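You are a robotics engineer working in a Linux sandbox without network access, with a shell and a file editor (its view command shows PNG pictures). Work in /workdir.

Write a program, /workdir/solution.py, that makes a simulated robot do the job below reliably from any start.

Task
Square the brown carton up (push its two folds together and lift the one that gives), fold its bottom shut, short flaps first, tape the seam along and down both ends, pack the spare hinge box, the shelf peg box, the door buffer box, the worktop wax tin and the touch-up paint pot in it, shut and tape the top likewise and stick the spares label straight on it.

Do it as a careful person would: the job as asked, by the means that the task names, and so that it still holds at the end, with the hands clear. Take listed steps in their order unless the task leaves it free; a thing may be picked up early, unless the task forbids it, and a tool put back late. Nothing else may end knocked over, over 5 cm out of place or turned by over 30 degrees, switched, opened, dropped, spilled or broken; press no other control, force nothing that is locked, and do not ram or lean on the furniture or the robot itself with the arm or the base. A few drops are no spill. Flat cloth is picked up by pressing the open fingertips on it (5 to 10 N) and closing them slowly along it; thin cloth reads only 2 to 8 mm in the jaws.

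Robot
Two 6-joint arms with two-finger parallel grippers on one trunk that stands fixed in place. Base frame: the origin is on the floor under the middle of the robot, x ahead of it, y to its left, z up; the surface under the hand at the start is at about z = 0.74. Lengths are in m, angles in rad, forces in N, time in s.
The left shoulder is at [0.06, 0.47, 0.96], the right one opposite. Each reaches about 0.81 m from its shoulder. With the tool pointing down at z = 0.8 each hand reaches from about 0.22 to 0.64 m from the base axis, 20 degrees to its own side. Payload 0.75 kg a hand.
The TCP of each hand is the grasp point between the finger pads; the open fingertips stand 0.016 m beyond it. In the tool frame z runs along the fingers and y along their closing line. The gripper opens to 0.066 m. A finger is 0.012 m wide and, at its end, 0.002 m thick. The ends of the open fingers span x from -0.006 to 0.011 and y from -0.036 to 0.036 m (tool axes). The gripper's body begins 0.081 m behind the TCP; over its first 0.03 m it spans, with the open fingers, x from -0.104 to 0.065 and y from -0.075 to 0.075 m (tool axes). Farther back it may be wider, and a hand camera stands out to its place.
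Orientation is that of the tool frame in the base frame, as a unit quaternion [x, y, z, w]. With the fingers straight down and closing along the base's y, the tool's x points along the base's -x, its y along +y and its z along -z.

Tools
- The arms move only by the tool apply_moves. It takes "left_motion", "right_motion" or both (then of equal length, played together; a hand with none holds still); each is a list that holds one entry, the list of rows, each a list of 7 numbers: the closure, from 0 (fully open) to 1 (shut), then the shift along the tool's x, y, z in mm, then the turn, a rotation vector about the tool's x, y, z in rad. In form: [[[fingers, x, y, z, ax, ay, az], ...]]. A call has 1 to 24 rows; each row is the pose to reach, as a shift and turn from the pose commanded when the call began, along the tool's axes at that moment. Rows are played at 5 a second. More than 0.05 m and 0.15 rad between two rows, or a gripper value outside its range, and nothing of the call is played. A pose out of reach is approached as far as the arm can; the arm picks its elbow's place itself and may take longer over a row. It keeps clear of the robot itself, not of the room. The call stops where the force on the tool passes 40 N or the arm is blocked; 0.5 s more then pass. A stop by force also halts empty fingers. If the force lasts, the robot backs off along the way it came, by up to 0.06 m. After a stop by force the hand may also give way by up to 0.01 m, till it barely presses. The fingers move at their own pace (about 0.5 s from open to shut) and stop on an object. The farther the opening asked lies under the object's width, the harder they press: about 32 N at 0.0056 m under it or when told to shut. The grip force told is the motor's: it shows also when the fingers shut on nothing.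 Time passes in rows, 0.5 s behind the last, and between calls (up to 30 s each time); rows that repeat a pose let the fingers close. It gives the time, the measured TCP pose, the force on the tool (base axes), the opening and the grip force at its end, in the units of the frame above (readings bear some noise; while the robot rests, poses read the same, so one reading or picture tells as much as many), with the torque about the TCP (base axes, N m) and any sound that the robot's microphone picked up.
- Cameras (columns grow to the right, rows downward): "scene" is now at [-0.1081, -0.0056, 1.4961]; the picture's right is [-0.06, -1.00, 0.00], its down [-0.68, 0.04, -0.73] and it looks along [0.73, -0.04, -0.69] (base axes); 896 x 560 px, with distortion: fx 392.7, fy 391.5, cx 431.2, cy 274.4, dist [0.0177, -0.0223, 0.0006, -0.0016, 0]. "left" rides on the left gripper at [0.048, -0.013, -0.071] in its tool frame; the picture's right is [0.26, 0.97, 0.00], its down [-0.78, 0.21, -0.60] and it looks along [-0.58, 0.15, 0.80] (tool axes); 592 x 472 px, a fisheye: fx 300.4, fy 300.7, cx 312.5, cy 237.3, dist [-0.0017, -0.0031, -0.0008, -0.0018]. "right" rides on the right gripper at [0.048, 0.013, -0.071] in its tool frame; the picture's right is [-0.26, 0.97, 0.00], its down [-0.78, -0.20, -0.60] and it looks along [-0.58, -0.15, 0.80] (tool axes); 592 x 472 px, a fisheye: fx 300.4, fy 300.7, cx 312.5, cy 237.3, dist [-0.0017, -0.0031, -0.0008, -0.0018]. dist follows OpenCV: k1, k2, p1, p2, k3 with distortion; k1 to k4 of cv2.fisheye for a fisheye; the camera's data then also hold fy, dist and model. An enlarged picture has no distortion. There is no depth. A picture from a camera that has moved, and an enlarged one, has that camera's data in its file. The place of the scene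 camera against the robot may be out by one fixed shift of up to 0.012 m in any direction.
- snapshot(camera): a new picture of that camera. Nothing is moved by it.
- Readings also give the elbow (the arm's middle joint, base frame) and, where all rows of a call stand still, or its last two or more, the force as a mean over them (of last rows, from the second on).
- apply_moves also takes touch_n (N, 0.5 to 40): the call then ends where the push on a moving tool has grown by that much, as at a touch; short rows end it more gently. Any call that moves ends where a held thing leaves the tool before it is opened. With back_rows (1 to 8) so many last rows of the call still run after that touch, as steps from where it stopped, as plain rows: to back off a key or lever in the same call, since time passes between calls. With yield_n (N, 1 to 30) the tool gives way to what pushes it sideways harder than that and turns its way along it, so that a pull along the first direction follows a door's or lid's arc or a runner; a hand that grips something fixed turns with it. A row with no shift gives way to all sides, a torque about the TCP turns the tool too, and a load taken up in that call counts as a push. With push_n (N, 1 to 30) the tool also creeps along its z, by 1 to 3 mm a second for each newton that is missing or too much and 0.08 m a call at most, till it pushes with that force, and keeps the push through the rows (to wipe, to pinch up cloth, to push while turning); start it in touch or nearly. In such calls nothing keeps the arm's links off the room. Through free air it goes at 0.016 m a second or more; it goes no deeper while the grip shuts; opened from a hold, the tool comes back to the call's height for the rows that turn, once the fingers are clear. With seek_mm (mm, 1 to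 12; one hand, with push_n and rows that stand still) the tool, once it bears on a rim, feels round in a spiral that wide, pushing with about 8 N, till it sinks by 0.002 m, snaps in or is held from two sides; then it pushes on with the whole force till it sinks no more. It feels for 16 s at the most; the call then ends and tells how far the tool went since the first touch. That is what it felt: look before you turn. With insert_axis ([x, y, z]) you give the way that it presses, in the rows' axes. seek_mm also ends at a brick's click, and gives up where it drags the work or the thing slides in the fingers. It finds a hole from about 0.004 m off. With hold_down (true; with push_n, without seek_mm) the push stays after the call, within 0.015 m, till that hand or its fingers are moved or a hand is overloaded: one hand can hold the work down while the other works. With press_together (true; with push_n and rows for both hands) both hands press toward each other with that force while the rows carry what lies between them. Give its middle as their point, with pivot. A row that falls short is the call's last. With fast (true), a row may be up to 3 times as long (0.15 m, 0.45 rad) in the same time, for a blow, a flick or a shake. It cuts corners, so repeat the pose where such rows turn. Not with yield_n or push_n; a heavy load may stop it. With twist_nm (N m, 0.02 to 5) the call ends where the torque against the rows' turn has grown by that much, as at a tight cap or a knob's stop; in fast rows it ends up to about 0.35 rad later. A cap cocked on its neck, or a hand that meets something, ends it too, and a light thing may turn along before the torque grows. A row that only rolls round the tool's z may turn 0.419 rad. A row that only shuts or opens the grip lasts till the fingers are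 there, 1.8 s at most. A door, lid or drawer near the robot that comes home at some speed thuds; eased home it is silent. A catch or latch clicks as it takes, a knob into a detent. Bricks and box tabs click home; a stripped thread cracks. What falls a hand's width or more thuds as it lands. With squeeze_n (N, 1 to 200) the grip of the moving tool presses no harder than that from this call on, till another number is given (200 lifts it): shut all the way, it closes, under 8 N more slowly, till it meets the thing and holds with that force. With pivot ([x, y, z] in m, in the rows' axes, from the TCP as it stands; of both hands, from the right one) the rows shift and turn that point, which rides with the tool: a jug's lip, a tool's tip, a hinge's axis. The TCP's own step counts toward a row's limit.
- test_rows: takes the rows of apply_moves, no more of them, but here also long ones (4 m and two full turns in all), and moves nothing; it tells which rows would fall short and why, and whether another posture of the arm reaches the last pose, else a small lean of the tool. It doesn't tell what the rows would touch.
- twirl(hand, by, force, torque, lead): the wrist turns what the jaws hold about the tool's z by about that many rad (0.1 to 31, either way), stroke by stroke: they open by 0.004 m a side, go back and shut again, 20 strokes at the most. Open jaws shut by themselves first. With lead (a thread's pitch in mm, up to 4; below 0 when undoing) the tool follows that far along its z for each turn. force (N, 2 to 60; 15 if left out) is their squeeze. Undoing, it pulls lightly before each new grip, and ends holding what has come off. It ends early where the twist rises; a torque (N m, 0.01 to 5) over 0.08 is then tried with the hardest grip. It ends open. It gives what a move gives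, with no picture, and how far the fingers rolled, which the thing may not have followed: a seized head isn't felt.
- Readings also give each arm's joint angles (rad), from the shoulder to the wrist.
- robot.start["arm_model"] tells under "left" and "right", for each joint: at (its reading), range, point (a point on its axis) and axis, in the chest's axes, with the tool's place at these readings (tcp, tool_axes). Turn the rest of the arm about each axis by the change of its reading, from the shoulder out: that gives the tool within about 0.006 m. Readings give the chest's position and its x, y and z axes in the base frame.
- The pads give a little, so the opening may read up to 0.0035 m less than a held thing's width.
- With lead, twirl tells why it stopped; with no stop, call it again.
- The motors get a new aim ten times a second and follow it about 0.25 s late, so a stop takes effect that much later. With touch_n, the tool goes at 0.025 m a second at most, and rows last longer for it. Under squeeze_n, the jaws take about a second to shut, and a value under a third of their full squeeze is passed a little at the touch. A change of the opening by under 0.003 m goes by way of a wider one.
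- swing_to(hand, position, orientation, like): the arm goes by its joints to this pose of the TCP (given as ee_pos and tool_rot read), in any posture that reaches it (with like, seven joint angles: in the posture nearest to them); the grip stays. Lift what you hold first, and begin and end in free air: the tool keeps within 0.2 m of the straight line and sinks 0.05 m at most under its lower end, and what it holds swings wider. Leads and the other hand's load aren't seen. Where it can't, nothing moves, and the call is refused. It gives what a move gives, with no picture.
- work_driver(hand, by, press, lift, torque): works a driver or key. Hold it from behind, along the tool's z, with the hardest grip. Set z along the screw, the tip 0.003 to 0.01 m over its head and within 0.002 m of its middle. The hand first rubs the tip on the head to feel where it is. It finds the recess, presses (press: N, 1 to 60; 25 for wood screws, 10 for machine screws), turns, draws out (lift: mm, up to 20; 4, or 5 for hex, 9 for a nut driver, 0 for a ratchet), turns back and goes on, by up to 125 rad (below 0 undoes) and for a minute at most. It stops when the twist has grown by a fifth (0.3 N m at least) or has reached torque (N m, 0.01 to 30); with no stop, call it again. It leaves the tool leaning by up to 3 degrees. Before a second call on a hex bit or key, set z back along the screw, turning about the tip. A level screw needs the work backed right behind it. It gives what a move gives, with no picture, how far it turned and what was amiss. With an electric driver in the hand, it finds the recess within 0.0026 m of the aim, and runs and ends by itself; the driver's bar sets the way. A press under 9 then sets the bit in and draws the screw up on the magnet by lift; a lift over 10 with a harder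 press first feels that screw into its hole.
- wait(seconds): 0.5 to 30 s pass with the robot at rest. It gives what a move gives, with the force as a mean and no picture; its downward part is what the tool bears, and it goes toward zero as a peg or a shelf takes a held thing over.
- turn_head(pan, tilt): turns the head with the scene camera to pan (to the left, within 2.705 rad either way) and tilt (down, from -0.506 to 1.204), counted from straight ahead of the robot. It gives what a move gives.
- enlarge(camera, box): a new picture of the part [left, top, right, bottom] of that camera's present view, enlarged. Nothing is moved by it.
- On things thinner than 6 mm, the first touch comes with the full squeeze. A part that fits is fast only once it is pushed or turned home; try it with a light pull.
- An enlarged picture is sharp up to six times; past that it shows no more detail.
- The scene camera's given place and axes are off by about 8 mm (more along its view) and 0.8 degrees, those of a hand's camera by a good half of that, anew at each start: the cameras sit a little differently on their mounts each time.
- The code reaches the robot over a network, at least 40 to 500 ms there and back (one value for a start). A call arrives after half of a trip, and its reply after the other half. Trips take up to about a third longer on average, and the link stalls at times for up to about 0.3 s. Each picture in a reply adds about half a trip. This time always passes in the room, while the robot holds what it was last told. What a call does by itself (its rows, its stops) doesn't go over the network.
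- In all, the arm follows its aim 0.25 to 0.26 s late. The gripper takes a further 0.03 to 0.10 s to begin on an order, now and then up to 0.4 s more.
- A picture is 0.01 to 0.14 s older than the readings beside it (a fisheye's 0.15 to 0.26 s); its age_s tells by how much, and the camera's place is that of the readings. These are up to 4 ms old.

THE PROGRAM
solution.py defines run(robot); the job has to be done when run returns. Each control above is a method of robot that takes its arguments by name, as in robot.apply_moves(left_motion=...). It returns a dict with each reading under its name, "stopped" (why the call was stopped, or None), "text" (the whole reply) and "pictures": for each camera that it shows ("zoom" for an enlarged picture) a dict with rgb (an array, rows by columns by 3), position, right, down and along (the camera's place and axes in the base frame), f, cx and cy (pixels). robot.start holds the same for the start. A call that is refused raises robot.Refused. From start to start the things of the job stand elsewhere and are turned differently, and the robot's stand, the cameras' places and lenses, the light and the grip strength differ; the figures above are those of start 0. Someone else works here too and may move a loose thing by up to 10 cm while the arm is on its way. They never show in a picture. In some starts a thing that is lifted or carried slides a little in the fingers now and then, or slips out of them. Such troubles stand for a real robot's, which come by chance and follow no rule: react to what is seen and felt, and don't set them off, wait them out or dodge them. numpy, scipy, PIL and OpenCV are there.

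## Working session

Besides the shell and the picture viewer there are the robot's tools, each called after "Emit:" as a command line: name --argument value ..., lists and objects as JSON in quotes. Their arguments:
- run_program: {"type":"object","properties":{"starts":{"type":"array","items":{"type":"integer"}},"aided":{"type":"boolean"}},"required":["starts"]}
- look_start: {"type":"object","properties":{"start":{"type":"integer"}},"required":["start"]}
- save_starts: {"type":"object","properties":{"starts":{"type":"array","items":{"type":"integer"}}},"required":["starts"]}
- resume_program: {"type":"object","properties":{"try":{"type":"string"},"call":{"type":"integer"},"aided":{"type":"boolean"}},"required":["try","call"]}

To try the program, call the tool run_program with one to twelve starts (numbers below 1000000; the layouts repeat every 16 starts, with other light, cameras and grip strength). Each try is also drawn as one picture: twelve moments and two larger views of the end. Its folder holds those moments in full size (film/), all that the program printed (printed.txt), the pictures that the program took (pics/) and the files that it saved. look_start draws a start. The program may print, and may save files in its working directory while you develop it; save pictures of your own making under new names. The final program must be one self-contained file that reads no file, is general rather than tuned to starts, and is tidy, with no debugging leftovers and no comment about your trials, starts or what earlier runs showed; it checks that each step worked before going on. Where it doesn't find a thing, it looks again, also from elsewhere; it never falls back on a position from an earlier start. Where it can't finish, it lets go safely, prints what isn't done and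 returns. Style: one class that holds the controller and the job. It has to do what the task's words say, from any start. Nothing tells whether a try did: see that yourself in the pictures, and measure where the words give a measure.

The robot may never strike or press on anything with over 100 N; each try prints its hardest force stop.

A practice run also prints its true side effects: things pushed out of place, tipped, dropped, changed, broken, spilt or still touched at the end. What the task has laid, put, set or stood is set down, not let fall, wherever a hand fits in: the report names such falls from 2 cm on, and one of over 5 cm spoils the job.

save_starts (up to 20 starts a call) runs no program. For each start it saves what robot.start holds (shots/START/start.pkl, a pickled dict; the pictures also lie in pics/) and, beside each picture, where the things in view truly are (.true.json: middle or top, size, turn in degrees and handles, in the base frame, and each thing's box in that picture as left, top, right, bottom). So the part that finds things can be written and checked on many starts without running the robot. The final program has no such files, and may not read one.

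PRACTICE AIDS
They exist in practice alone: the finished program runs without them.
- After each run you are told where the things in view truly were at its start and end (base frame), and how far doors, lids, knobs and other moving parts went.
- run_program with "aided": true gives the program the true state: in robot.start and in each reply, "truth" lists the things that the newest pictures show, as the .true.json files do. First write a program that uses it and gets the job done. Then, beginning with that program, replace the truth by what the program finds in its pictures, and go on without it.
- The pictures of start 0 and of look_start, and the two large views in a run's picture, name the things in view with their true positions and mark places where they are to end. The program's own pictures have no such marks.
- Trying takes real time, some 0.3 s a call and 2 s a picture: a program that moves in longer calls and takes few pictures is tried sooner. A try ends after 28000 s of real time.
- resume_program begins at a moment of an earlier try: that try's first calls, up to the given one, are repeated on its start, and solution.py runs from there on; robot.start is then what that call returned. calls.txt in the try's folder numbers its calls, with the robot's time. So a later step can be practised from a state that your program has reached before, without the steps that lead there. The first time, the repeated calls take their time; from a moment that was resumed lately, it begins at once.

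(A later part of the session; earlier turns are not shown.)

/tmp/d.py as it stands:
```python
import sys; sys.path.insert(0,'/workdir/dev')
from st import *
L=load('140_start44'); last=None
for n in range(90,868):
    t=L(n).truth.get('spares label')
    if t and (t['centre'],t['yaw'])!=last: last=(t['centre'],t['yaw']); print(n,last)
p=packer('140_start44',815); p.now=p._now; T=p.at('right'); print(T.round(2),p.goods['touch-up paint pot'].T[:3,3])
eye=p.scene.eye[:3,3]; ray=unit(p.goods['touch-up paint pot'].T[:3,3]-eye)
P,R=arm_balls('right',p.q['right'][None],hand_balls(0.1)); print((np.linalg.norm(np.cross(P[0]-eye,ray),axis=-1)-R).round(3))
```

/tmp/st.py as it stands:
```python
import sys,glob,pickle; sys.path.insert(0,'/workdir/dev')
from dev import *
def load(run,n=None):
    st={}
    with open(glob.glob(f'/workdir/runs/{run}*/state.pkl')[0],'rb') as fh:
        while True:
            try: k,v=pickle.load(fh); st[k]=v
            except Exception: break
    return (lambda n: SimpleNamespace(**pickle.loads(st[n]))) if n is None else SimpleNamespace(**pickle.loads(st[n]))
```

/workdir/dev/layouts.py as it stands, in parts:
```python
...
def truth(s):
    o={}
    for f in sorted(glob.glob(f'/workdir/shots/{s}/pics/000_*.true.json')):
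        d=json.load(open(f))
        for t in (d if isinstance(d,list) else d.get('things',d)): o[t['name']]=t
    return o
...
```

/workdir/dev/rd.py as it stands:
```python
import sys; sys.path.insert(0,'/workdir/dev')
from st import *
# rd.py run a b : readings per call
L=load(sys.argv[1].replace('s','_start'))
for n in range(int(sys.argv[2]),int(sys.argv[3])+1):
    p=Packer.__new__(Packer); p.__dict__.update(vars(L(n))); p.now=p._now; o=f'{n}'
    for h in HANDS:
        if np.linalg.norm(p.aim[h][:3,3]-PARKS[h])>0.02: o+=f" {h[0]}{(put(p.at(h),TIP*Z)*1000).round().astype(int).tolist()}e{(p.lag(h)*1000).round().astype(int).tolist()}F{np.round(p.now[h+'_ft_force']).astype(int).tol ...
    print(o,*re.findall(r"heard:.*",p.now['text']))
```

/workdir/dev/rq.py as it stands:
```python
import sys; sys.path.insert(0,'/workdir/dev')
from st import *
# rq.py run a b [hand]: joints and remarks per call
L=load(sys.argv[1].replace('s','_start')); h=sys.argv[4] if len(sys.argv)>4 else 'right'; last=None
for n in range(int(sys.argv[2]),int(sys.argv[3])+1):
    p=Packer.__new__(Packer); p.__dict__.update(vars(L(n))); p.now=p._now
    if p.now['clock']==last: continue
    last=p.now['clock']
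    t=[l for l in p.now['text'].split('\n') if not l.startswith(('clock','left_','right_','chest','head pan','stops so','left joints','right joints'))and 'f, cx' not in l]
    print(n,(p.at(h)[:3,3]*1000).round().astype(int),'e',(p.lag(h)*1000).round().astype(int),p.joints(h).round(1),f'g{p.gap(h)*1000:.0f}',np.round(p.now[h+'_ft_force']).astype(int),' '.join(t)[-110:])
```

```bash
cd /workdir; export OMP_NUM_THREADS=1; sed -i 's/range(90,868)/range(860,860)/' /tmp/d.py; cat >> /tmp/d.py <<'E'
for n in (808,814,828,842,856): print(n,L(n).truth.get('touch-up paint pot'),L(n).goods['touch-up paint pot'].T[:3,3].round(3),L(n).goods['touch-up paint pot'].size)
for n in range(755,778):
    s=L(n); print(n,'spares label' in s.truth,end=' ')
print(); print({k:v[0][:2,3].round(3) for k,v in L(763).things.items()})
E
python3 /tmp/d.py; python3 dev/rq.py 140s44 762 778 left; python3 - <<'E'
import cv2
i=cv2.imread('/workdir/runs/140_start44/film.png'); cv2.imwrite('/workdir/tmp/m.png',cv2.resize(i[700:900,100:500],None,fx=2.5,fy=2.5,interpolation=cv2.INTER_CUBIC))
E
```

```text
[[ 1.   -0.03 -0.    0.29]
 [-0.03 -1.   -0.    0.04]
 [-0.    0.   -1.    0.83]
 [ 0.    0.    0.    1.  ]] [0.2898 0.0379 0.765 ]
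[ 0.033  0.039  0.038  0.046  0.042  0.052  0.047  0.058  0.061  0.073  0.051  0.098  0.031 -0.009  0.074  0.09   0.193  0.159  0.125  0.096  0.083]
808 {'name': 'touch-up paint pot', 'centre': [0.494, 0.241, 0.765], 'size': [0.042, 0.042, 0.05], 'yaw': -6.0, 'tilt': 0, 'foot_top_z': [0.74, 0.79]} [0.29  0.04  0.765] [0.042 0.042 0.05 ]
814 {'name': 'touch-up paint pot', 'centre': [0.289, 0.039, 0.765], 'size': [0.042, 0.042, 0.05], 'yaw': -9.0, 'tilt': 0, 'foot_top_z': [0.74, 0.79]} [0.29  0.038 0.765] [0.042 0.042 0.05 ]
828 {'name': 'touch-up paint pot', 'centre': [0.289, 0.039, 0.765], 'size': [0.042, 0.042, 0.05], 'yaw': -9.0, 'tilt': 0, 'foot_top_z': [0.74, 0.79]} [0.29  0.038 0.765] [0.042 0.042 0.05 ]
842 {'name': 'touch-up paint pot', 'centre': [0.289, 0.039, 0.765], 'size': [0.042, 0.042, 0.05], 'yaw': -9.0, 'tilt': 0, 'foot_top_z': [0.74, 0.79]} [0.29  0.038 0.765] [0.042 0.042 0.05 ]
856 {'name': 'touch-up paint pot', 'centre': [0.289, 0.039, 0.765], 'size': [0.042, 0.042, 0.05], 'yaw': -9.0, 'tilt': 0, 'foot_top_z': [0.74, 0.79]} [0.29  0.038 0.765] [0.042 0.042 0.05 ]
755 True 756 True 757 True 758 True 759 True 760 True 761 True 762 True 763 True 764 True 765 True 766 True 767 True 768 True 769 True 770 True 771 True 772 True 773 True 774 True 775 True 776 True 777 True 
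{'trunk': array([-0.07,  0.  ]), 'leaflet': array([ 0.761, -0.337]), 'worktop wax tin': array([0.407, 0.14 ]), 'label feeder': array([0.496, 0.075]), 'carton': array([ 0.41 , -0.193]), 'touch-up paint pot': array([0.499, 0.236]), 'tape gun': array([ 0.405, -0.654]), "gun's handle": array([ 0.287, -0.696]), "gun's head": array([ 0.485, -0.688]), 'spare hinge box': array([ 0.415, -0.228]), 'shelf peg box': array([ 0.404, -0.149]), 'door buffer box': array([ 0.415, -0.228]), 'far flap': array([ 0.532, -0.176]), 'left flap': array([ 0.393, -0.077]), 'near flap': array([ 0.286, -0.211]), 'right flap': array([ 0.428, -0.312])}
762 [ 298  500 1078] e [-2  0 -2] [ 0.1 -0.4  1.9  0.   1.6  0.1] g54 [1 0 1] 
763 [408 135 808] e [-1 -3  0] [-0.8  0.6  1.5  0.   1.  -0.1] g66 [-2  2  0] 
765 [409 135 777] e [ 0 -3  0] [-0.8  0.7  1.5  0.   0.9 -0.1] g66 [ 0 -2  0] 
766 [409 135 765] e [ 0 -3  2] [-0.8  0.7  1.5  0.   0.9 -0.1] g66 [0 0 1] 
767 [409 135 764] e [-1 -3  1] [-0.8  0.7  1.5  0.   0.9 -0.1] g49 [0 0 4] 
768 [409 136 807] e [-1 -2 -1] [-0.8  0.6  1.5  0.   1.  -0.1] g50 [ 0  0 -2] 
769 [309  53 809] e [22 11  1] [-1.   0.6  1.5  0.   1.   2.3] g49 [-2  1  1] 
770 [290  40 809] e [ 2 -1  1] [-1.1  0.6  1.5  0.   1.   2.8] g49 [-1  3 -1] 
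771 [290  40 776] e [ 2 -2  1] [-1.1  0.7  1.5  0.   1.   2.8] g49 [1 0 0] 
772 [290  39 766] e [ 2 -3  5] [-1.1  0.7  1.5  0.   0.9  2.8] g49 [ 0  2 13] 
773 [290  39 762] e [ 2 -3  1] [-1.1  0.7  1.5  0.   0.9  2.8] g66 [ 0 -1  1] 
774 [289  41 805] e [ 1 -1 -3] [-1.1  0.7  1.5  0.   1.   2.8] g66 [0 1 0] 
775 [ 396  358 1011] e [  96 -142  -69] [-0.3 -0.   1.7  0.   1.4  1.1] g66 [2 0 1] 
776 [ 300  500 1079] e [ 0  0 -1] [ 0.1 -0.4  1.9  0.   1.6  0.1] g66 [2 0 1] 
778 [ 299  500 1079] e [-1  0 -1] [ 0.1 -0.4  1.9  0.   1.6  0.1] g66 [1 0 1] 
```

```bash
cd /workdir; ls runs/140_start39/o05[4-6]*; ls runs/140_start43/o09[5-7]*; ls runs/140_start44/o04[89]*; python3 - <<'E'
import cv2,glob,numpy as np
out=[]
for r,n in (('39',560),('43',971),('44',489)):
    f=[f for f in sorted(glob.glob(f'/workdir/runs/140_start{r}/o*.jpg')) if int(f[-8:-4])<=n][-1]; i=cv2.imread(f); h,w=i.shape[:2]; print(f,i.shape)
    out.append(cv2.resize(i[h//6:5*h//6,w//6:5*w//6],(520,416)))
cv2.imwrite('/workdir/tmp/m.png',np.hstack(out))
E
OMP_NUM_THREADS=1 python3 dev/rd.py 140s36 254 261; grep -E '^\[(24|25|26).*' runs/140_start36/log.txt | cut -c1-120
```

```text
runs/140_start39/o0560.jpg
runs/140_start43/o0971.jpg
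runs/140_start43/o0977.jpg
runs/140_start44/o0489.jpg
/workdir/runs/140_start39/o0560.jpg (563, 896, 3)
/workdir/runs/140_start43/o0971.jpg (563, 896, 3)
/workdir/runs/140_start44/o0489.jpg (563, 896, 3)
254
255
256
257 r[376,-419,793]e[1,-3,-2]F[0,0,1]P[0,0,0]
258 r[376,-419,793]e[1,-3,-2]F[0,0,1]P[0,0,0]
259 r[374,-419,754]e[-1,-3,0]F[-4,-3,15]P[0,0,0]
260 r[381,-414,755]e[-105,-141,0]F[2,2,2]P[0,0,-7]
261 r[381,-417,756]e[0,-3,1]F[2,1,-2]P[0,0,0]
[243] touch right [ 0.4  -0.03] z 0.7 lag 4.5 F [-5. -7. 11.]
[256] C 0.378 -0.291 -91 2 f0.42 e3,7,1 w2.0 t0
[258] C 0.378 -0.291 -91 2 f0.40 e3,7,1 w2.0 t0
[260] Drawing back, because a move fell short: stopped in row 5 (right hand): the force on the tool passed its limit at 
[264] trim r [-3. -0.  4.] 1 [-1. -1. -1.] 1.69
```

View /workdir/tmp/m.png

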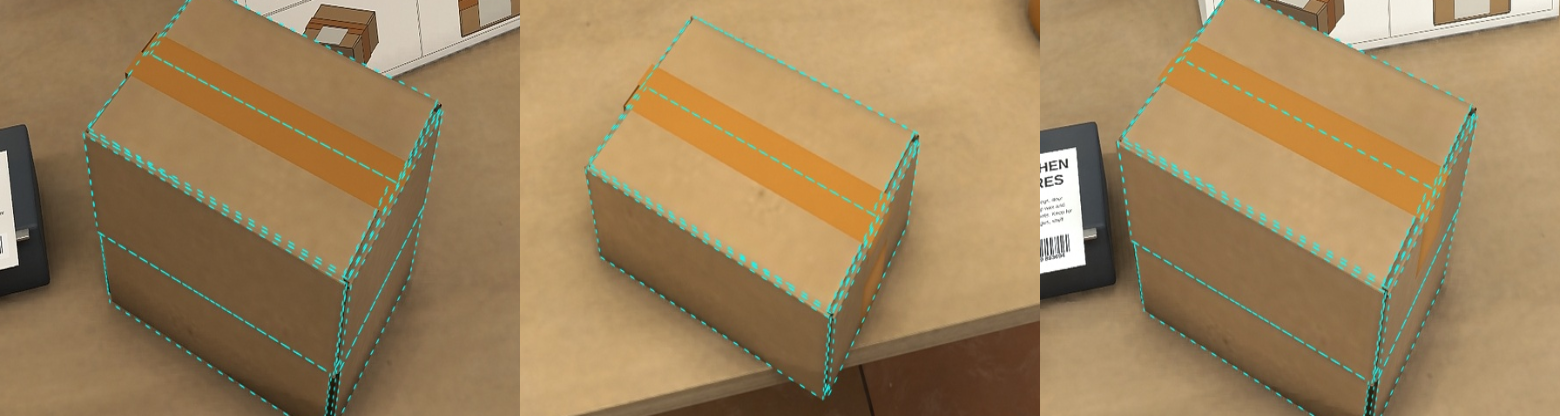

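```bash
cd /workdir; grep -E '^  T(9[2-6][0-9]) ' runs/140_start43/log.txt | cut -c1-110 | tail -11; echo; grep -hE '^  T[0-9]+ (-116,-25|-116,-38|-117,8|-185,65) ' runs/140_start*/log.txt | awk '{split($3,a,"[][,]"); split($4,b,"[][,]"); s[$2]=s[$2]" "a[3]"/"b[3]} END{for(k in s) print k,s[k]}'; grep -E '^  (T|follow )(8[89]|9[0-4])[0-9] ' runs/140_start35/log.txt | cut -c1-110 | head -12
```

```text
  T933 aside est[36,3,8]p61w0,-0 true[41,0,7]p60w5,0 g21.5 F2,5 d0 L5,17  rrr
  T935 -40,3 est[-39,2,7]p53w-0,-0 true[-33,2,8]p52w4,0 g21.8 F2,3 d0 L5,17  rrr
  T937 -110,3 est[-110,3,5]p45w-0,-0 true[-103,4,8]p43w4,0 g21.8 F2,3 d0 L6,18  rr
  T939 -128,4 est[-136,4,-6]p37w-0,-1 true[-136,5,-7]p37w3,0 g21.8 F0,-4 d0 L6,16  
  T941 -143,2 est[-142,3,3]p29w0,-1 true[-141,5,1]p29w3,-1 g22.0 F1,-3 d0 L6,17  
  T945 -143,-25 est[-140,-2,-12]p26w-1,-1 true[-138,2,-12]p26w2,-1 g22.0 F1,12 d0 L5,18 ! 
  T947 -116,-25 est[-114,4,-12]p25w1,0 true[-135,7,-15]p26w1,0 g22.0 F-13,4 d18 L6,16  r
  T949 -116,-38 est[-110,6,-17]p24w1,0 true[-132,5,-14]p23w0,1 g22.0 F-15,9 d23 L6,16  
  T951 -117,8 est[-114,-2,20]p25w0,1 true[-138,-3,18]p25w-1,1 g22.0 F0,-6 d23 L5,17  
  T953 -150,8 est[-148,0,18]p32w1,1 true[-174,2,16]p33w1,1 g22.0 F0,-5 d23 L5,17  
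  T955 -185,65 est[-181,0,75]p56w0,-0 true[-208,-3,73]p57w2,1 g22.0 F-1,-5 d23 L5,16  snap

-185,65  1/-13 3/-9 -2/-14 -1/-11 -1/-9 -2/-10 -1/-1 -2/-3 1/-7 0/-9 -2/-16 -1/-16 2/-10 -1/-13 0/-3 -2/-17 -2/-12 1/2 0/-14 -2/-11
-116,-25  3/-7 6/-8 1/-7 3/-7 5/1 2/-7 4/-1 3/-4 4/7 8/0 2/-8
-117,8  3/-9 4/-10 -3/-11 0/-8 -1/-6 0/-7 -3/-10 1/-8 -2/-3 2/-8 0/-8
-116,-38  6/-8 8/-6 4/-3 4/-3 6/2 3/-3 7/0 4/-4 6/5 10/1 3/-5
  T904 162,25 est[163,-2,26]p58w-10,0 true[162,-2,25]p58w-5,1 g21.7 F-0,-4 d0 L4,22  
  follow 905 est[163,-2,26]p58w-10,0 true[162,-2,25]p58w-5,1 g21.7 -> est[163,-2,26]p58w-10,0 true[162,-2,25]p
  T907 162,25 est[163,-3,24]p58w-10,0 true[161,-2,24]p59w-6,1 g21.7 F1,-4 d0 L3,21  
  T909 162,-44 est[163,-2,-42]p66w-11,0 true[162,-1,-46]p67w-5,0 g21.7 F-4,-6 d0 L4,20  
  T911 123,-44 est[117,-3,-55]p69w-12,-0 true[145,11,-57]p62w-7,-5 g22.3 F9,-4 d0 L4,19  
  T913 123,-31 est[113,1,-41]p68w-10,-0 true[143,17,-42]p60w-5,-5 g22.3 F8,-4 d0 L4,20  
  T915 162,-44 est[161,-3,-42]p67w-11,0 true[171,17,-52]p65w-3,-4 g21.4 F-5,-6 d0 L4,20  
  T917 162,25 est[163,-5,20]p59w-10,0 true[175,18,10]p57w-3,-4 g21.4 F5,-3 d0 L4,20  
  follow 918 est[163,-5,20]p59w-10,0 true[175,18,10]p57w-3,-4 g21.4 -> est[167,19,20]p58w-7,-5 true[175,18,10]
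  T920 162,25 est[159,0,14]p59w-10,-0 true[167,-4,7]p59w-6,1 g21.4 F3,-4 d0 L4,20  
  T922 162,-40 est[163,-1,-37]p66w-11,-0 true[166,-5,-48]p66w-6,1 g21.4 F-5,-4 d0 L4,21  
  T924 123,-40 est[113,-3,-53]p69w-12,-0 true[144,3,-56]p62w-7,-3 g22.5 F9,-4 d0 L4,20  
```

```bash
cd /workdir; wc -l src/*.py; cat src/00_head.py src/10_geom.py
```

```text
    86 src/00_head.py
   211 src/10_geom.py
   317 src/20_vision.py
   285 src/30_motion.py
   215 src/40_eyes.py
   138 src/50_goods.py
   289 src/60_carton.py
   214 src/70_flaps.py
   129 src/75_tape.py
   134 src/80_pack.py
   110 src/90_job.py
  2128 total
"""Squares, shuts, tapes, packs and labels a folding carton with two arms."""
import re
from contextlib import suppress
from functools import partial
from itertools import groupby, product
from types import SimpleNamespace

import cv2
import numpy as np
from scipy import ndimage
from scipy.optimize import least_squares
from scipy.spatial.transform import Rotation

X, Y, Z = np.eye(3)
HANDS = ("left", "right")
rad = np.radians

# The arms: shoulders, links, joint ranges, and how far each joint trails its aim.
SHOULDER = {"left": np.array([0.06, 0.47, 0.96]), "right": np.array([0.06, -0.47, 0.96])}
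UPPER, CRANK, FORE, HAND = np.hypot(0.3, 0.06), np.arctan2(0.06, 0.3), 0.3, 0.2
Q_MIN = np.array([-3.054, -1.815, 0.035, -3.054, -1.832, -3.054])
Q_MAX = np.array([3.054, 1.221, 3.106, 3.054, 2.199, 3.054])
MIRROR = {"left": np.array([-1, 1, 1, -1, 1, -1]), "right": np.ones(6)}
FRICTION = np.array([0.005, 0.0098, 0.0088, 0.0036, 0.0032, 0.006])
GIVE = np.array([0.0095, 0.003, 0.0065, 0.012, 0.012, 0.04])
FARTHEST_LEAD = 0.057
FLANGE = np.array([[0.0, 0, 1], [0, 1, 0], [-1, 0, 0]])
TIP, JAW, TABLE = 0.016, 0.066, 0.74
FINGER = np.array([(x, y, 0.0155) for x in (-0.0012, 0.0084) for y in (0.0003, 0.0012)]
                  + [(x, y, -0.012) for x in (-0.0114, 0.0137) for y in (0.0028, 0.0135)])
WORK, WORK_YAW = np.array([0.41, -0.145, TABLE]), rad(47)
PAN, TILT = -0.22, 0.9
PARKS = {"left": [0.3, 0.5, 1.08], "right": [0.26, -0.66, 1.1]}

# The carton: half its inner length and width, and the hinges of its short and long flaps from its middle.
LENGTH, WIDTH, HINGE, FLAP, BOARD = 0.12, 0.085, (0.047, 0.0505), 0.085, 0.0037
FLAT, SPRUNG = rad(2), 52
INVERTED, UPRIGHT = TABLE + HINGE[1] + FLAP, TABLE + HINGE[1] + BOARD
FLAPS = ("far flap", "left flap", "near flap", "right flap")
FAR, LEFT, NEAR, RIGHT = range(4)

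# Colours, by log(red / green), log(blue / green) and log(green), each less that of the table.
COLOURS = {
    "blue": lambda u, v, w: (u < -0.45) & (v > 0.55),
    "bluish": lambda u, v, w: (u < -0.4) & (v > 0.4),
    "yellow": lambda u, v, w: (u < 0.13) & (v < -0.45),
    "red": lambda u, v, w: (u > 0.55) & (v > -0.12),
    "orange": lambda u, v, w: (u > 0.3) & (v < -0.4 * u) & (v > -1.75 * u),
    "green": lambda u, v, w: (u < -0.2) & (v < -0.65 * u) & (v < 0.25),
    "tape": lambda u, v, w: (v < -0.28) & (u > -0.2 * v) & (v < -1.6 * u),
    "shaded tape": lambda u, v, w: (u > 0.08) & (v < -0.15),
    "white": lambda u, v, w: (w > 0.1) & (v > 0.15) & (u > -0.33) & (u < 0),
    "dark": lambda u, v, w: (w < -0.5) & (v > 0.13) & (u < -0.03) & (u > -0.42),
}
COMPASS = np.array([np.cos(rad(np.arange(0, 360, 7.5))), np.sin(rad(np.arange(0, 360, 7.5)))])

# The goods: colour, size and whether they are round; then their places in the carton, out of the short flaps' way.
GOODS = {
    "spare hinge box": ("blue", np.array([0.078, 0.050, 0.034]), False),
    "shelf peg box": ("yellow", np.array([0.058, 0.040, 0.026]), False),
    "door buffer box": ("red", np.array([0.070, 0.036, 0.030]), False),
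    "worktop wax tin": ("orange", np.array([0.052, 0.052, 0.027]), True),
    "touch-up paint pot": ("green", np.array([0.042, 0.042, 0.050]), True),
}
BERTHS = dict(zip(GOODS, np.array([(0, -35, -3), (0, 45, -3), (0, -35, 31), (0, -33, 61), (0, 45, 23)]) / 1000))
# The tape gun, x from handle to roller and z along the roll's axis: its parts, and balls that enclose it.
HANDLE, ROLL, ROLLER = np.array([-0.088, -0.017, 0]), np.array([0.035, 0.0095, 0.001]), np.array([0.142, -0.0505, 0])
GUN_PARTS = {"tape gun": (ROLL, (0.052, 0.052, 0.028)), "gun's handle": (HANDLE, (0.064, 0.012, 0.016)),
             "gun's head": ((0.11, -0.035, 0), (0.045, 0.03, 0.028))}
GUN_PLATE = np.array([(x, y, -28) for x, y in ((140, -61.5), (95, -48.5), (-40.5, -33.5), (-40.5, 22), (65, 21.5), (147, -52.5))]) / 1000
GUN_GRIP = np.array([-0.078, -0.017, -0.004])
GUN_BALLS = np.array([[0.02, 0, -0.004, 0.03], [0.036, 0.01, 0, 0.058], [0.142, -0.051, 0.012, 0.017],
                      [0.142, -0.051, -0.012, 0.017], [0.1, -0.03, 0, 0.03], [-0.14, -0.017, 0, 0.02]])
# The roller's way in mm from the middle of the carton's top, the gun's pitch and skew, and its push ahead and upward
# in N. The way runs inside the card because the gun gives in the jaws; the skew keeps its side plate off the far edge.
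# Pressed on the near edge from above the roller would jam, so it meets that wall lower down and rolls back up.
TAPE_OVER = [(175, 50, 55, -10, 0, 0), (162, 25, 58, -10, 0, 0)]
TAPE_IN = [(162, -44, 66, -11, 0, 0), (123, -44, 67, -11, -6, 0), (123, -31, 65.5, -9.5, -6, 2)]
TAPE_UP = [(123, -20, 64, -8, -6, 2), (124, 5, 60, -3, -6, 2), (124, 20, 56, 0, -3, 0), (114, 22, 56, 0, 0, 0)]
TAPE_ON = [(114, 22, 56, 0, 0, 0), (108, 6, 56, 0, 0, -4), (80, 4, 60, 0, 0, -8), (35, 4, 62, 0, 0, -8)]
TAPE_OFF = [(-40, 3, 54, 0, 0, -8), (-110, 3, 45, 0, 0, -7), (-128, 4, 35, 0, 0, -6), (-143, 2, 29, 0, 0, 0),
            (-143, -25, 24, 0, 0, 0), (-116, -25, 24, 0, 5, 0), (-116, -38, 24, 0, 5, 0), (-117, 8, 24, 0, 5, 0),
            (-150, 8, 30, 0, 0, 0), (-185, 65, 54, 0, 0, 0)]
LABEL = np.array([0.114, 0.076, 0])
LEVEL_DOUBT = np.array([0.05, 0.05, 0, 0, 0, 1])


class Trouble(Exception):
    """A step did not work."""


class NoRoom(Trouble):
    """No way was found to do a step; nothing has moved."""


class Slip(Trouble):
    """What a hand held has left it."""


# ---- poses (4 x 4 matrices) ----

def unit(v):
    return np.asarray(v, float) / np.linalg.norm(v)


def heading(yaw):
    return np.array([np.cos(yaw), np.sin(yaw), 0.0])


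def wrap(angle, period=2 * np.pi):
    return (angle + period / 2) % period - period / 2


def pose(place, axes=np.eye(3)):
    T = np.eye(4)
    T[:3, :3], T[:3, 3] = axes, place
    return T


def flat(place, yaw):
    return pose(place, Rotation.from_rotvec(yaw * Z).as_matrix())


def yaw_of(T):
    return np.arctan2(T[1, 0], T[0, 0])


def tool(place, fingers, closing):
    """The tool with its TCP at place, from the way the fingers point and close."""
    z = unit(fingers)
    y = unit(closing - z * (closing @ z))
    return pose(place, np.column_stack([np.cross(y, z), y, z]))


def tip(place, fingers, closing, side=0.0):
    """Likewise with the fingertips at place, or the one that stands side off the middle."""
    return along(tool(place, fingers, closing), [0, side, -TIP])


def dipped(level, dip):
    """A level direction, dipped by so many degrees."""
    return np.cos(rad(dip)) * level - np.sin(rad(dip)) * Z


def shift(T, by):
    return pose(T[:3, 3] + by, T[:3, :3])


def along(T, by):
    return shift(T, T[:3, :3] @ np.asarray(by, float))


def turned(T, axis, angle, about):
    R = Rotation.from_rotvec(axis * angle).as_matrix()
    return pose(about + R @ (T[:3, 3] - about), R @ T[:3, :3])


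def nudge(change, about=np.zeros(3)):
    """The motion by a shift and a turn about a point, six numbers in all."""
    R = Rotation.from_rotvec(change[3:]).as_matrix()
    return pose(about + change[:3] - R @ about, R)


def put(T, points):
    return np.asarray(points, float) @ T[:3, :3].T + T[:3, 3]


def inverse(T):
    return np.linalg.inv(T)


def turn_between(A, B):
    return Rotation.from_matrix(B[:3, :3] @ A[:3, :3].T).as_rotvec()


def between(A, B, t):
    R = Rotation.from_rotvec(turn_between(A, B) * t).as_matrix()
    return pose(A[:3, 3] * (1 - t) + B[:3, 3] * t, R @ A[:3, :3])


def steps(A, B, step, turn):
    far = np.linalg.norm(A[:3, 3] - B[:3, 3]) / step
    return max(1, int(np.ceil(max(far, np.linalg.norm(turn_between(A, B)) / turn) - 1e-6)))


def box_distance(T, half, points):
    out = np.abs((points - T[:3, 3]) @ T[:3, :3]) - half
    return np.linalg.norm(np.maximum(out, 0), axis=-1) + np.minimum(out.max(axis=-1), 0)


# ---- arm kinematics ----

def links(hand, q):
    """Elbow, wrist, forearm axes and tool axes for one or many sets of joint angles."""
    q = np.asarray(q)
    upper = Rotation.from_euler("ZY", q[..., :2]).as_matrix()
    fore = Rotation.from_euler("ZY", np.stack([q[..., 0], q[..., 1] + q[..., 2] - np.pi / 2], -1)).as_matrix()
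    elbow = SHOULDER[hand] + upper @ [0.06, 0, 0.3]
    axes = fore @ Rotation.from_euler("XYX", q[..., 3:]).as_matrix() @ FLANGE
    return elbow, elbow + FORE * fore[..., 0], fore, axes


def forward(hand, q):
    _, wrist, _, axes = links(hand, q)
    return pose(wrist + HAND * axes[:, 2], axes)


def postures(hand, T):
    """The two sets of joint angles that give a tool pose; none if it is too far."""
    w = T[:3, 3] - HAND * T[:3, 2] - SHOULDER[hand]
    d = np.linalg.norm(w)
    if not 0.05 < d < UPPER + FORE - 1e-4:
        return []
    q0 = np.arctan2(w[1], w[0])
    q1 = np.arccos(w[2] / d) - np.arccos((UPPER ** 2 + d * d - FORE ** 2) / (2 * UPPER * d)) - CRANK
    q2 = np.pi - np.arccos((UPPER ** 2 + FORE ** 2 - d * d) / (2 * UPPER * FORE)) + CRANK
    c0, s0, c, s = np.cos(q0), np.sin(q0), np.sin(q1 + q2), -np.cos(q1 + q2)
    M = np.array([[c0 * c, s0 * c, -s], [-s0, c0, 0], [c0 * s, s0 * s, c]]) @ T[:3, :3] @ FLANGE.T
    bend = np.arccos(np.clip(M[0, 0], -1, 1))
    return [np.array([q0, q1, q2, np.arctan2(k * M[1, 0], -k * M[2, 0]), k * bend,
                      np.arctan2(k * M[0, 1], k * M[0, 2])]) for k in (1, -1)]


def nearest_posture(hand, T, q):
    """The posture for a tool pose with the wrist bent the same way as in q, if there is one."""
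    return (postures(hand, T) or [None, None])[int(q[4] < 0)]


def leeway(q):
    """How far a posture is from the joints' ends and from the stretched arm, in rad."""
    return min((q - Q_MIN).min(), (Q_MAX - q).min(), q[2] - CRANK - 0.2)


def follow(hand, path, q):
    """The postures along a path of poses, from q on, and their least leeway."""
    track, least = [q], leeway(q)
    for A, B in zip(path, path[1:]):
        n = steps(A, B, 0.04, 0.15)
        for i in range(1, n + 1):
            q = nearest_posture(hand, between(A, B, i / n) if i < n else B, track[-1])
            if q is None:
                return -9.0, np.array(track)
            least = min(least, leeway(q), 0.9 - np.abs(q - track[-1]).max())
            track.append(q)
    return least, np.array(track)


def best_track(hand, path):
    tracks = [follow(hand, path, q) for q in postures(hand, path[0])]
    return max(tracks, key=lambda t: t[0], default=(-9.0, None))


def levers(hand, q, point):
    """Rows that turn a force at point into the torque on each joint."""
    elbow, wrist, fore, axes = links(hand, q)
    pitch = fore[:, 1] * np.cos(q[3]) + fore[:, 2] * np.sin(q[3])
    pivots = np.array([SHOULDER[hand], SHOULDER[hand], elbow, wrist, wrist, wrist])
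    return np.cross([Z, fore[:, 1], fore[:, 1], fore[:, 0], pitch, axes[:, 2]], point - pivots)


def sag(hand, q):
    """How far the arm's own weight bends each joint."""
    elbow, wrist, _, axes = links(hand, q)
    out = heading(q[0])
    e, w = (elbow - SHOULDER[hand]) @ out, (wrist - SHOULDER[hand]) @ out
    p = w + HAND * axes[:, 2] @ out
    lift = levers(hand, q, wrist + HAND * axes[:, 2])[:, 2]
    return np.array([0, 0.0195 * w + 0.022 * e + 0.0136 * p, 0.021 * (w - e) + 0.008 * (p - e),
                     -0.044 * lift[3], -0.025 * lift[4], 0])


def hand_balls(closure):
    """The gripper as balls (x, y, z, radius) in the tool frame."""
    g = JAW / 2 * (1 - closure)
    pairs = [(0.002, g + 0.002, 0.009, 0.007), (0.002, g + 0.007, -0.012, 0.012), (0, g + 0.012, -0.035, 0.018),
             (0, g + 0.014, -0.062, 0.024), (0, 0.047, -0.108, 0.031)]
    middle = [(0, 0, -0.11, 0.036), (0.05, 0, -0.08, 0.017), (-0.05, 0, -0.125, 0.022), (-0.083, 0, -0.108, 0.03),
              (0, 0, -0.155, 0.036), (0, 0, -HAND, 0.042)]
    return np.array([(x, k * y, z, r) for x, y, z, r in pairs for k in (1, -1)] + middle)


def finger_ends(T, gap=JAW):
    return put(T, np.vstack([(FINGER[:4] + gap / 2 * Y) * [1, side, 1] for side in (1, -1)]))


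def resting(T, z, gap=JAW):
    """A tool pose raised or lowered till its fingertips reach down to z."""
    return shift(T, (z - finger_ends(T, gap)[:, 2].min()) * Z)


def arm_balls(hand, q, balls):
    """Middles and radii of the arm's balls for many postures, given those that ride with the tool."""
    elbow, wrist, _, axes = links(hand, q)
    riding = wrist[:, None] + (balls[:, :3] + HAND * Z) @ axes.transpose(0, 2, 1)
    fore = elbow[:, None] + np.array([0, 0.2, 0.4, 0.6, 0.8])[:, None] * (wrist - elbow)[:, None]
    return np.concatenate([riding, fore], axis=1), np.r_[balls[:, 3], 0.055, 0.045, 0.04, 0.04, 0.04]
```

```bash
cd /workdir; cat src/30_motion.py
```

```text
class Packer:
    """The controller and the job."""

    def __init__(self, robot):
        self.robot, self.now = robot, robot.start
        self.rng = np.random.default_rng(0)
        self.aim, self.q, self.lead, self.sent, self.closure, self.load = {}, {}, {}, {}, {}, {}
        self.push, self.nose = {}, {hand: TIP * Z for hand in HANDS}
        self.offset, self.camera_error = {hand: np.zeros(6) for hand in HANDS}, np.zeros(6)
        self.scene = self.table_tones = self.gun = self.gun_home = self.label = None
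        self.carton = SimpleNamespace(row=np.array([0.42, -0.2, rad(-85), FLAT]), height=None, upper=np.zeros(4), lower=np.zeros(4))
        self.sightings, self.touches, self.edge, self.left_edge = [], [], 0.24, 0.35
        self.goods, self.held, self.packed, self.heard, self.drift = {}, {}, [], "", 0.0
        self.things = {"trunk": (pose([-0.07, 0, 0.4]), np.array([0.257, 0.68, 0.435]))}
        for hand in HANDS:
            self.closure[hand] = 0.0
            self.settle(hand)
            self.sent[hand] = forward(hand, self.q[hand] - sag(hand, self.q[hand]))

    # ---- readings ----

    def call(self, name, **arguments):
        try:
            reply = getattr(self.robot, name)(**arguments)
        except self.robot.Refused as refusal:
            raise NoRoom(f"the robot refuses: {refusal}") from None
        if "left_ee_pos" in reply:
            self.now = reply
        self.heard += " ".join(re.findall(r"heard:.*", reply["text"]))
        return reply

    def at(self, hand):
        return forward(hand, self.joints(hand))

    def joints(self, hand):
        return self.offset[hand] + MIRROR[hand] * np.delete(self.now[hand + "_joint angles"], 2)

    def gap(self, hand):
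        return self.now[hand + "_finger_gap"]

    def lag(self, hand):
        return self.at(hand)[:3, 3] - self.aim[hand][:3, 3]

    def settle(self, hand):
        """Take the measured pose for the aim."""
        self.aim[hand], self.q[hand] = self.at(hand), self.joints(hand)
        self.lead[hand], self.push[hand] = np.zeros(6), np.zeros(3)

    def resync(self, hand):
        """In free air the tool should stand at its aim; what it lacks is put down to the record of the command."""
        self.q[hand] = self.joints(hand)
        self.sent[hand] = self.command(hand, self.q[hand], np.zeros(3))

    def true_up(self, hand):
        for _ in range(2):
            if steps(self.at(hand), self.aim[hand], 0.004, 0.04) > 1:
                aim = self.aim[hand]
                self.resync(hand)
                self.go(hand, aim, step=0.02, turn=0.08)

    # ---- moves ----

    def command(self, hand, q, force):
        """What to send for a posture, aiming off for friction, weight and the force to be given."""
        self.lead[hand] = np.clip(self.lead[hand] + 4 * (q - self.q[hand]), -FRICTION, FRICTION)
        self.q[hand], self.aim[hand], self.push[hand] = q, forward(hand, q), force
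        torque = levers(hand, q, put(self.aim[hand], self.nose[hand])) @ force
        if hand in self.load:
            weight, balls = self.load[hand]
            torque += weight * levers(hand, q, put(self.aim[hand], balls[0, :3]))[:, 2]
        return forward(hand, q - self.offset[hand] + self.lead[hand] - sag(hand, q) + GIVE * torque)

    def play(self, tracks, **options):
        """Send each hand through its postures and forces, one a row."""
        poses = {hand: [self.sent[hand]] for hand in tracks}
        for row in zip(*tracks.values()):
            goals = {hand: self.command(hand, *entry) for hand, entry in zip(tracks, row)}
            n = max(steps(poses[hand][-1], T, 0.048, 0.145) for hand, T in goals.items())
            for hand, T in goals.items():
                poses[hand] += [between(poses[hand][-1], T, i / n) for i in range(1, n + 1)]
        done, lacking = 0, np.zeros(2)
        while done < len(poses[hand]) - 1:
            for hand, sent in poses.items():
                rows = inverse(sent[done]) @ np.array(sent[done + 1:done + 25])
                options[hand + "_motion"] = [np.c_[np.full(len(rows), self.closure[hand]), 1000 * rows[:, :3, 3],
                                                   Rotation.from_matrix(rows[:, :3, :3]).as_rotvec()].tolist()]
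            reply = self.call("apply_moves", **options)
            short = np.array(re.findall(r"row (\d+):[^:]*short by ([0-9.]+) m and ([0-9.]+) rad", reply["text"]), float).reshape(-1, 3)
            done += int(short[:, 0].min(initial=len(rows)))
            lacking += short[:, 1:].sum(axis=0)
            self.sent.update({hand: sent[done] for hand, sent in poses.items()})
            self.check_move(reply, tracks, (lacking > [0.02, 0.12]).any())

    def check_move(self, reply, hands, short=False):
        """A stop leaves both hands commanded to where they are; after a mere slip the idle one takes up its hold again."""
        why = reply["stopped"] or short and "out of reach"
        if not why:
            return
        for hand in HANDS if reply["stopped"] else hands:
            self.sent[hand] = pose(reply[hand + "_ee_pos"], Rotation.from_quat(reply[hand + "_tool_rot"]).as_matrix())
        for hand in hands:
            self.settle(hand)
        if "left the tool" not in why:
            raise Trouble("a move fell short: " + why)
        for hand in set(HANDS) - set(hands):
            self.play({hand: [(self.q[hand], self.push[hand])]})
        raise Slip("something has slipped out of the jaws")

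    def swing(self, hand, rows):
        """Go to the last of some postures joint by joint, as is best where the wrist is nearly straight."""
        before, (q, force) = self.q[hand], rows[-1]
        T = self.command(hand, q, force)
        try:
            reply = self.call("swing_to", hand=hand, position=T[:3, 3].tolist(), like=np.insert(MIRROR[hand] * q, 2, 0).tolist(),
                              orientation=Rotation.from_matrix(T[:3, :3]).as_quat().tolist())
        except NoRoom:
            self.q[hand] = before
            return self.play({hand: rows})
        self.sent[hand] = T
        self.check_move(reply, [hand])

    def move(self, paths, step=0.03, turn=0.1, rest=0, push=None, **options):
        """Straight moves through the poses given for each hand, the hands in step.

        push gives, for a hand, the force that it is to bear on the work with: one for all poses or one for each.
        """
        paths = {h: [p] if isinstance(p, np.ndarray) else list(p) for h, p in paths.items()}
        forces = {h: np.broadcast_to((push or {}).get(h, 0.0), (len(p), 3)) for h, p in paths.items()}
        tracks, last = {h: [(self.q[h], self.push[h])] for h in paths}, dict(self.aim)
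        for k, leg in enumerate(zip(*paths.values())):
            n = max(max(steps(last[h], T, step, turn), int(np.linalg.norm(forces[h][k] - tracks[h][-1][1]) / 3))
                    for h, T in zip(paths, leg))
            for hand, T in zip(paths, leg):
                before = tracks[hand][-1][1]
                for t in np.arange(1, n + 1) / n:
                    q = nearest_posture(hand, between(last[hand], T, t), tracks[hand][-1][0])
                    if q is None or (q < Q_MIN).any() or (q > Q_MAX).any():
                        raise Trouble(f"the {hand} hand cannot reach {T[:3, 3].round(2)}")
                    tracks[hand].append((q, before + t * (forces[hand][k] - before)))
                last[hand] = T
        self.play({h: t[1:] + t[-1:] * rest for h, t in tracks.items()}, **options)

    def go(self, hand, path, push=0.0, **options):
        self.move({hand: path}, push={hand: push}, **options)

    def by(self, hand, offset, **options):
        self.go(hand, shift(self.aim[hand], offset), **options)

    def grip(self, closure, *hands, **options):
        self.closure.update({hand: float(closure) for hand in hands})
        self.play({hand: [(self.q[hand], self.push[hand])] * 3 for hand in hands}, **options)

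    def regrip(self, hand, gap, T, push=0.0):
        """Change the opening on the way to a pose; card that slides out of the jaws meanwhile is no mishap."""
        self.closure[hand] = 1 - gap / JAW
        for _ in range(3):
            with suppress(Slip):
                return self.go(hand, T, push, step=0.003, rest=2)

    def bear(self, hand, force, reach=0.02):
        """Push with a force on what the fingers meet within reach of their aim."""
        way, gone, more = unit(force), 0.0, 0.0
        for _ in range(6):
            self.by(hand, more * way, push=force, step=0.004)
            more = self.lag(hand) @ way
            gone += more
            if abs(more) < 0.002:
                return
            if abs(gone) > reach:
                break
        raise Trouble(f"the {hand} hand does not meet the carton where it should")

    def balls(self, hand, closure=None):
        balls = hand_balls(self.closure[hand] if closure is None else closure)
        return np.vstack([balls, self.load[hand][1]]) if hand in self.load else balls

    def clearances(self, hand, track, closure=None, without=()):
        """For each posture, how far the arm and its load stay from each thing in the room."""
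        points, radii = arm_balls(hand, np.atleast_2d(track), self.balls(hand, closure))
        gaps = [points[..., 2] - TABLE + 0.03 * ("table" in without) * (np.arange(len(radii)) < 8)]
        gaps += [box_distance(*box, points) for name, box in self.things.items() if name not in without]
        other = HANDS[hand == "left"]
        if other not in without:
            others, their_radii = arm_balls(other, self.q[other][None], self.balls(other))
            gaps.append((np.linalg.norm(points[:, :, None] - others[0], axis=-1) - their_radii).min(axis=-1))
        return (np.array(gaps) - radii).min(axis=-1).T

    def route(self, hand, goal):
        """Corners of a free way to a posture, found by growing a tree from each end."""
        start = self.q[hand]
        need = np.minimum(self.clearances(hand, [start, goal]).min(axis=0) - 0.002, 0.03)

        def free(a, b):
            track = np.linspace(a, b, int(np.abs(b - a).max() / 0.03) + 2)
            blocked = (self.clearances(hand, track) < need).any(axis=1)
            return (True, b) if not blocked.any() else (False, track[max(blocked.argmax() - 2, 0)])

        if free(start, goal)[0]:
            return [start, goal]
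        low = np.maximum(np.minimum(start, goal) - 0.7, Q_MIN + 0.1)
        high = np.minimum(np.maximum(start, goal) + 0.7, Q_MAX - 0.1)
        low[2] = max(low[2], 0.5)
        trees = [[[start]], [[goal]]]
        for count in range(1500):
            target, tips = self.rng.uniform(low, high), {}
            for side in (count % 2, 1 - count % 2):
                branch = min(trees[side], key=lambda way: np.linalg.norm(way[-1] - target))
                joined, target = free(branch[-1], target)
                tips[side] = branch + [target]
                trees[side].append(tips[side])
            if joined:
                way = tips[0] + tips[1][::-1]
                way = np.vstack([np.linspace(a, b, 4, endpoint=False) for a, b in zip(way, way[1:])] + [goal])
                corners = [0]
                while corners[-1] < len(way) - 1:
                    i = corners[-1]
                    corners.append(next((j for j in range(len(way) - 1, i, -1) if free(way[i], way[j])[0]), i + 1))
                return way[corners]
        raise Trouble(f"no free way for the {hand} hand")

    def travel(self, hand, path):
        """Go round everything to the first pose of path, in a posture that can follow the rest."""
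        path = [path] if isinstance(path, np.ndarray) else path
        tracks = [follow(hand, path, q) for q in postures(hand, path[0])]
        tracks = [t for t in tracks if t[0] > 0]
        if not tracks:
            raise Trouble(f"the {hand} hand cannot reach {path[0][:3, 3].round(2)}")
        for _ in range(5):
            goal = max(tracks, key=lambda t: min(t[0], 0.3) - 0.02 * np.abs(t[1][0] - self.q[hand]).sum())[1][0]
            if self.pass_through(hand, self.route(hand, goal)):
                return self.true_up(hand)
        raise Trouble(f"the {hand} wrist keeps turning the other way")

    def pass_through(self, hand, corners):
        """Follow a route from posture to posture, and tell whether the wrist has kept to it."""
        track = []
        for leg, (a, b) in enumerate(zip(corners, corners[1:]), 1):
            n = int(np.abs(b - a).max() / 0.12) + 1
            while True:
                poses = [forward(hand, q) for q in np.linspace(a, b, n + 1)]
                if all(steps(A, B, 0.036, 0.115) == 1 for A, B in zip(poses, poses[1:])):
                    break
                n += 1 + n // 8
            track += [(leg * (abs(q[4]) < 0.24), q) for q in np.linspace(a, b, n + 1)[1:]]
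        track[-2:] = [(0, q) for _, q in track[-2:]]
        for straight, part in groupby(track, lambda entry: entry[0]):
            rows = [(q, np.zeros(3)) for _, q in part]
            if straight:
                self.swing(hand, rows)
            else:
                self.play({hand: rows})
            if np.abs(self.joints(hand) - self.q[hand]).max() > 0.5:
                self.resync(hand)
                return False
        return True

    def rate(self, hand, path, closure, without, near):
        """How well an arm can follow a path: up to 1, and below 0 if it cannot."""
        room, track = best_track(hand, path)
        if room < 0.02:
            return -1.0
        gap = self.clearances(hand, track, closure, ("table", *without)).min()
        return min(room / 0.3, 1) / 3 + min(gap / near, 1) * 2 / 3 if gap > 0 else max(gap * 10, -0.9)

    def choose(self, hand, paths, closure=None, without=(), near=0.02):
        """Of many paths, listed from the most wanted on, the best that the arm can follow."""
        best, most = None, 0.0
        for i, path in enumerate(paths):
            cost = 0.1 * i / len(paths)
            if most > 1 - cost:
                break
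            score = self.rate(hand, path, closure, without, near) - cost
            if score > most:
                best, most = path, score
        if best is None:
            raise NoRoom(f"the {hand} hand has no room for its work")
        return best

    def back_off(self, hand):
        """Draw a hand back and up from whatever it touches."""
        self.settle(hand)
        for offset in (0.03 * Z - 0.04 * self.aim[hand][:3, 2], 0.04 * Z, -0.04 * self.aim[hand][:3, 2]):
            if follow(hand, [self.aim[hand], shift(self.aim[hand], offset)], self.q[hand])[0] > 0:
                return self.by(hand, offset, step=0.012)
```

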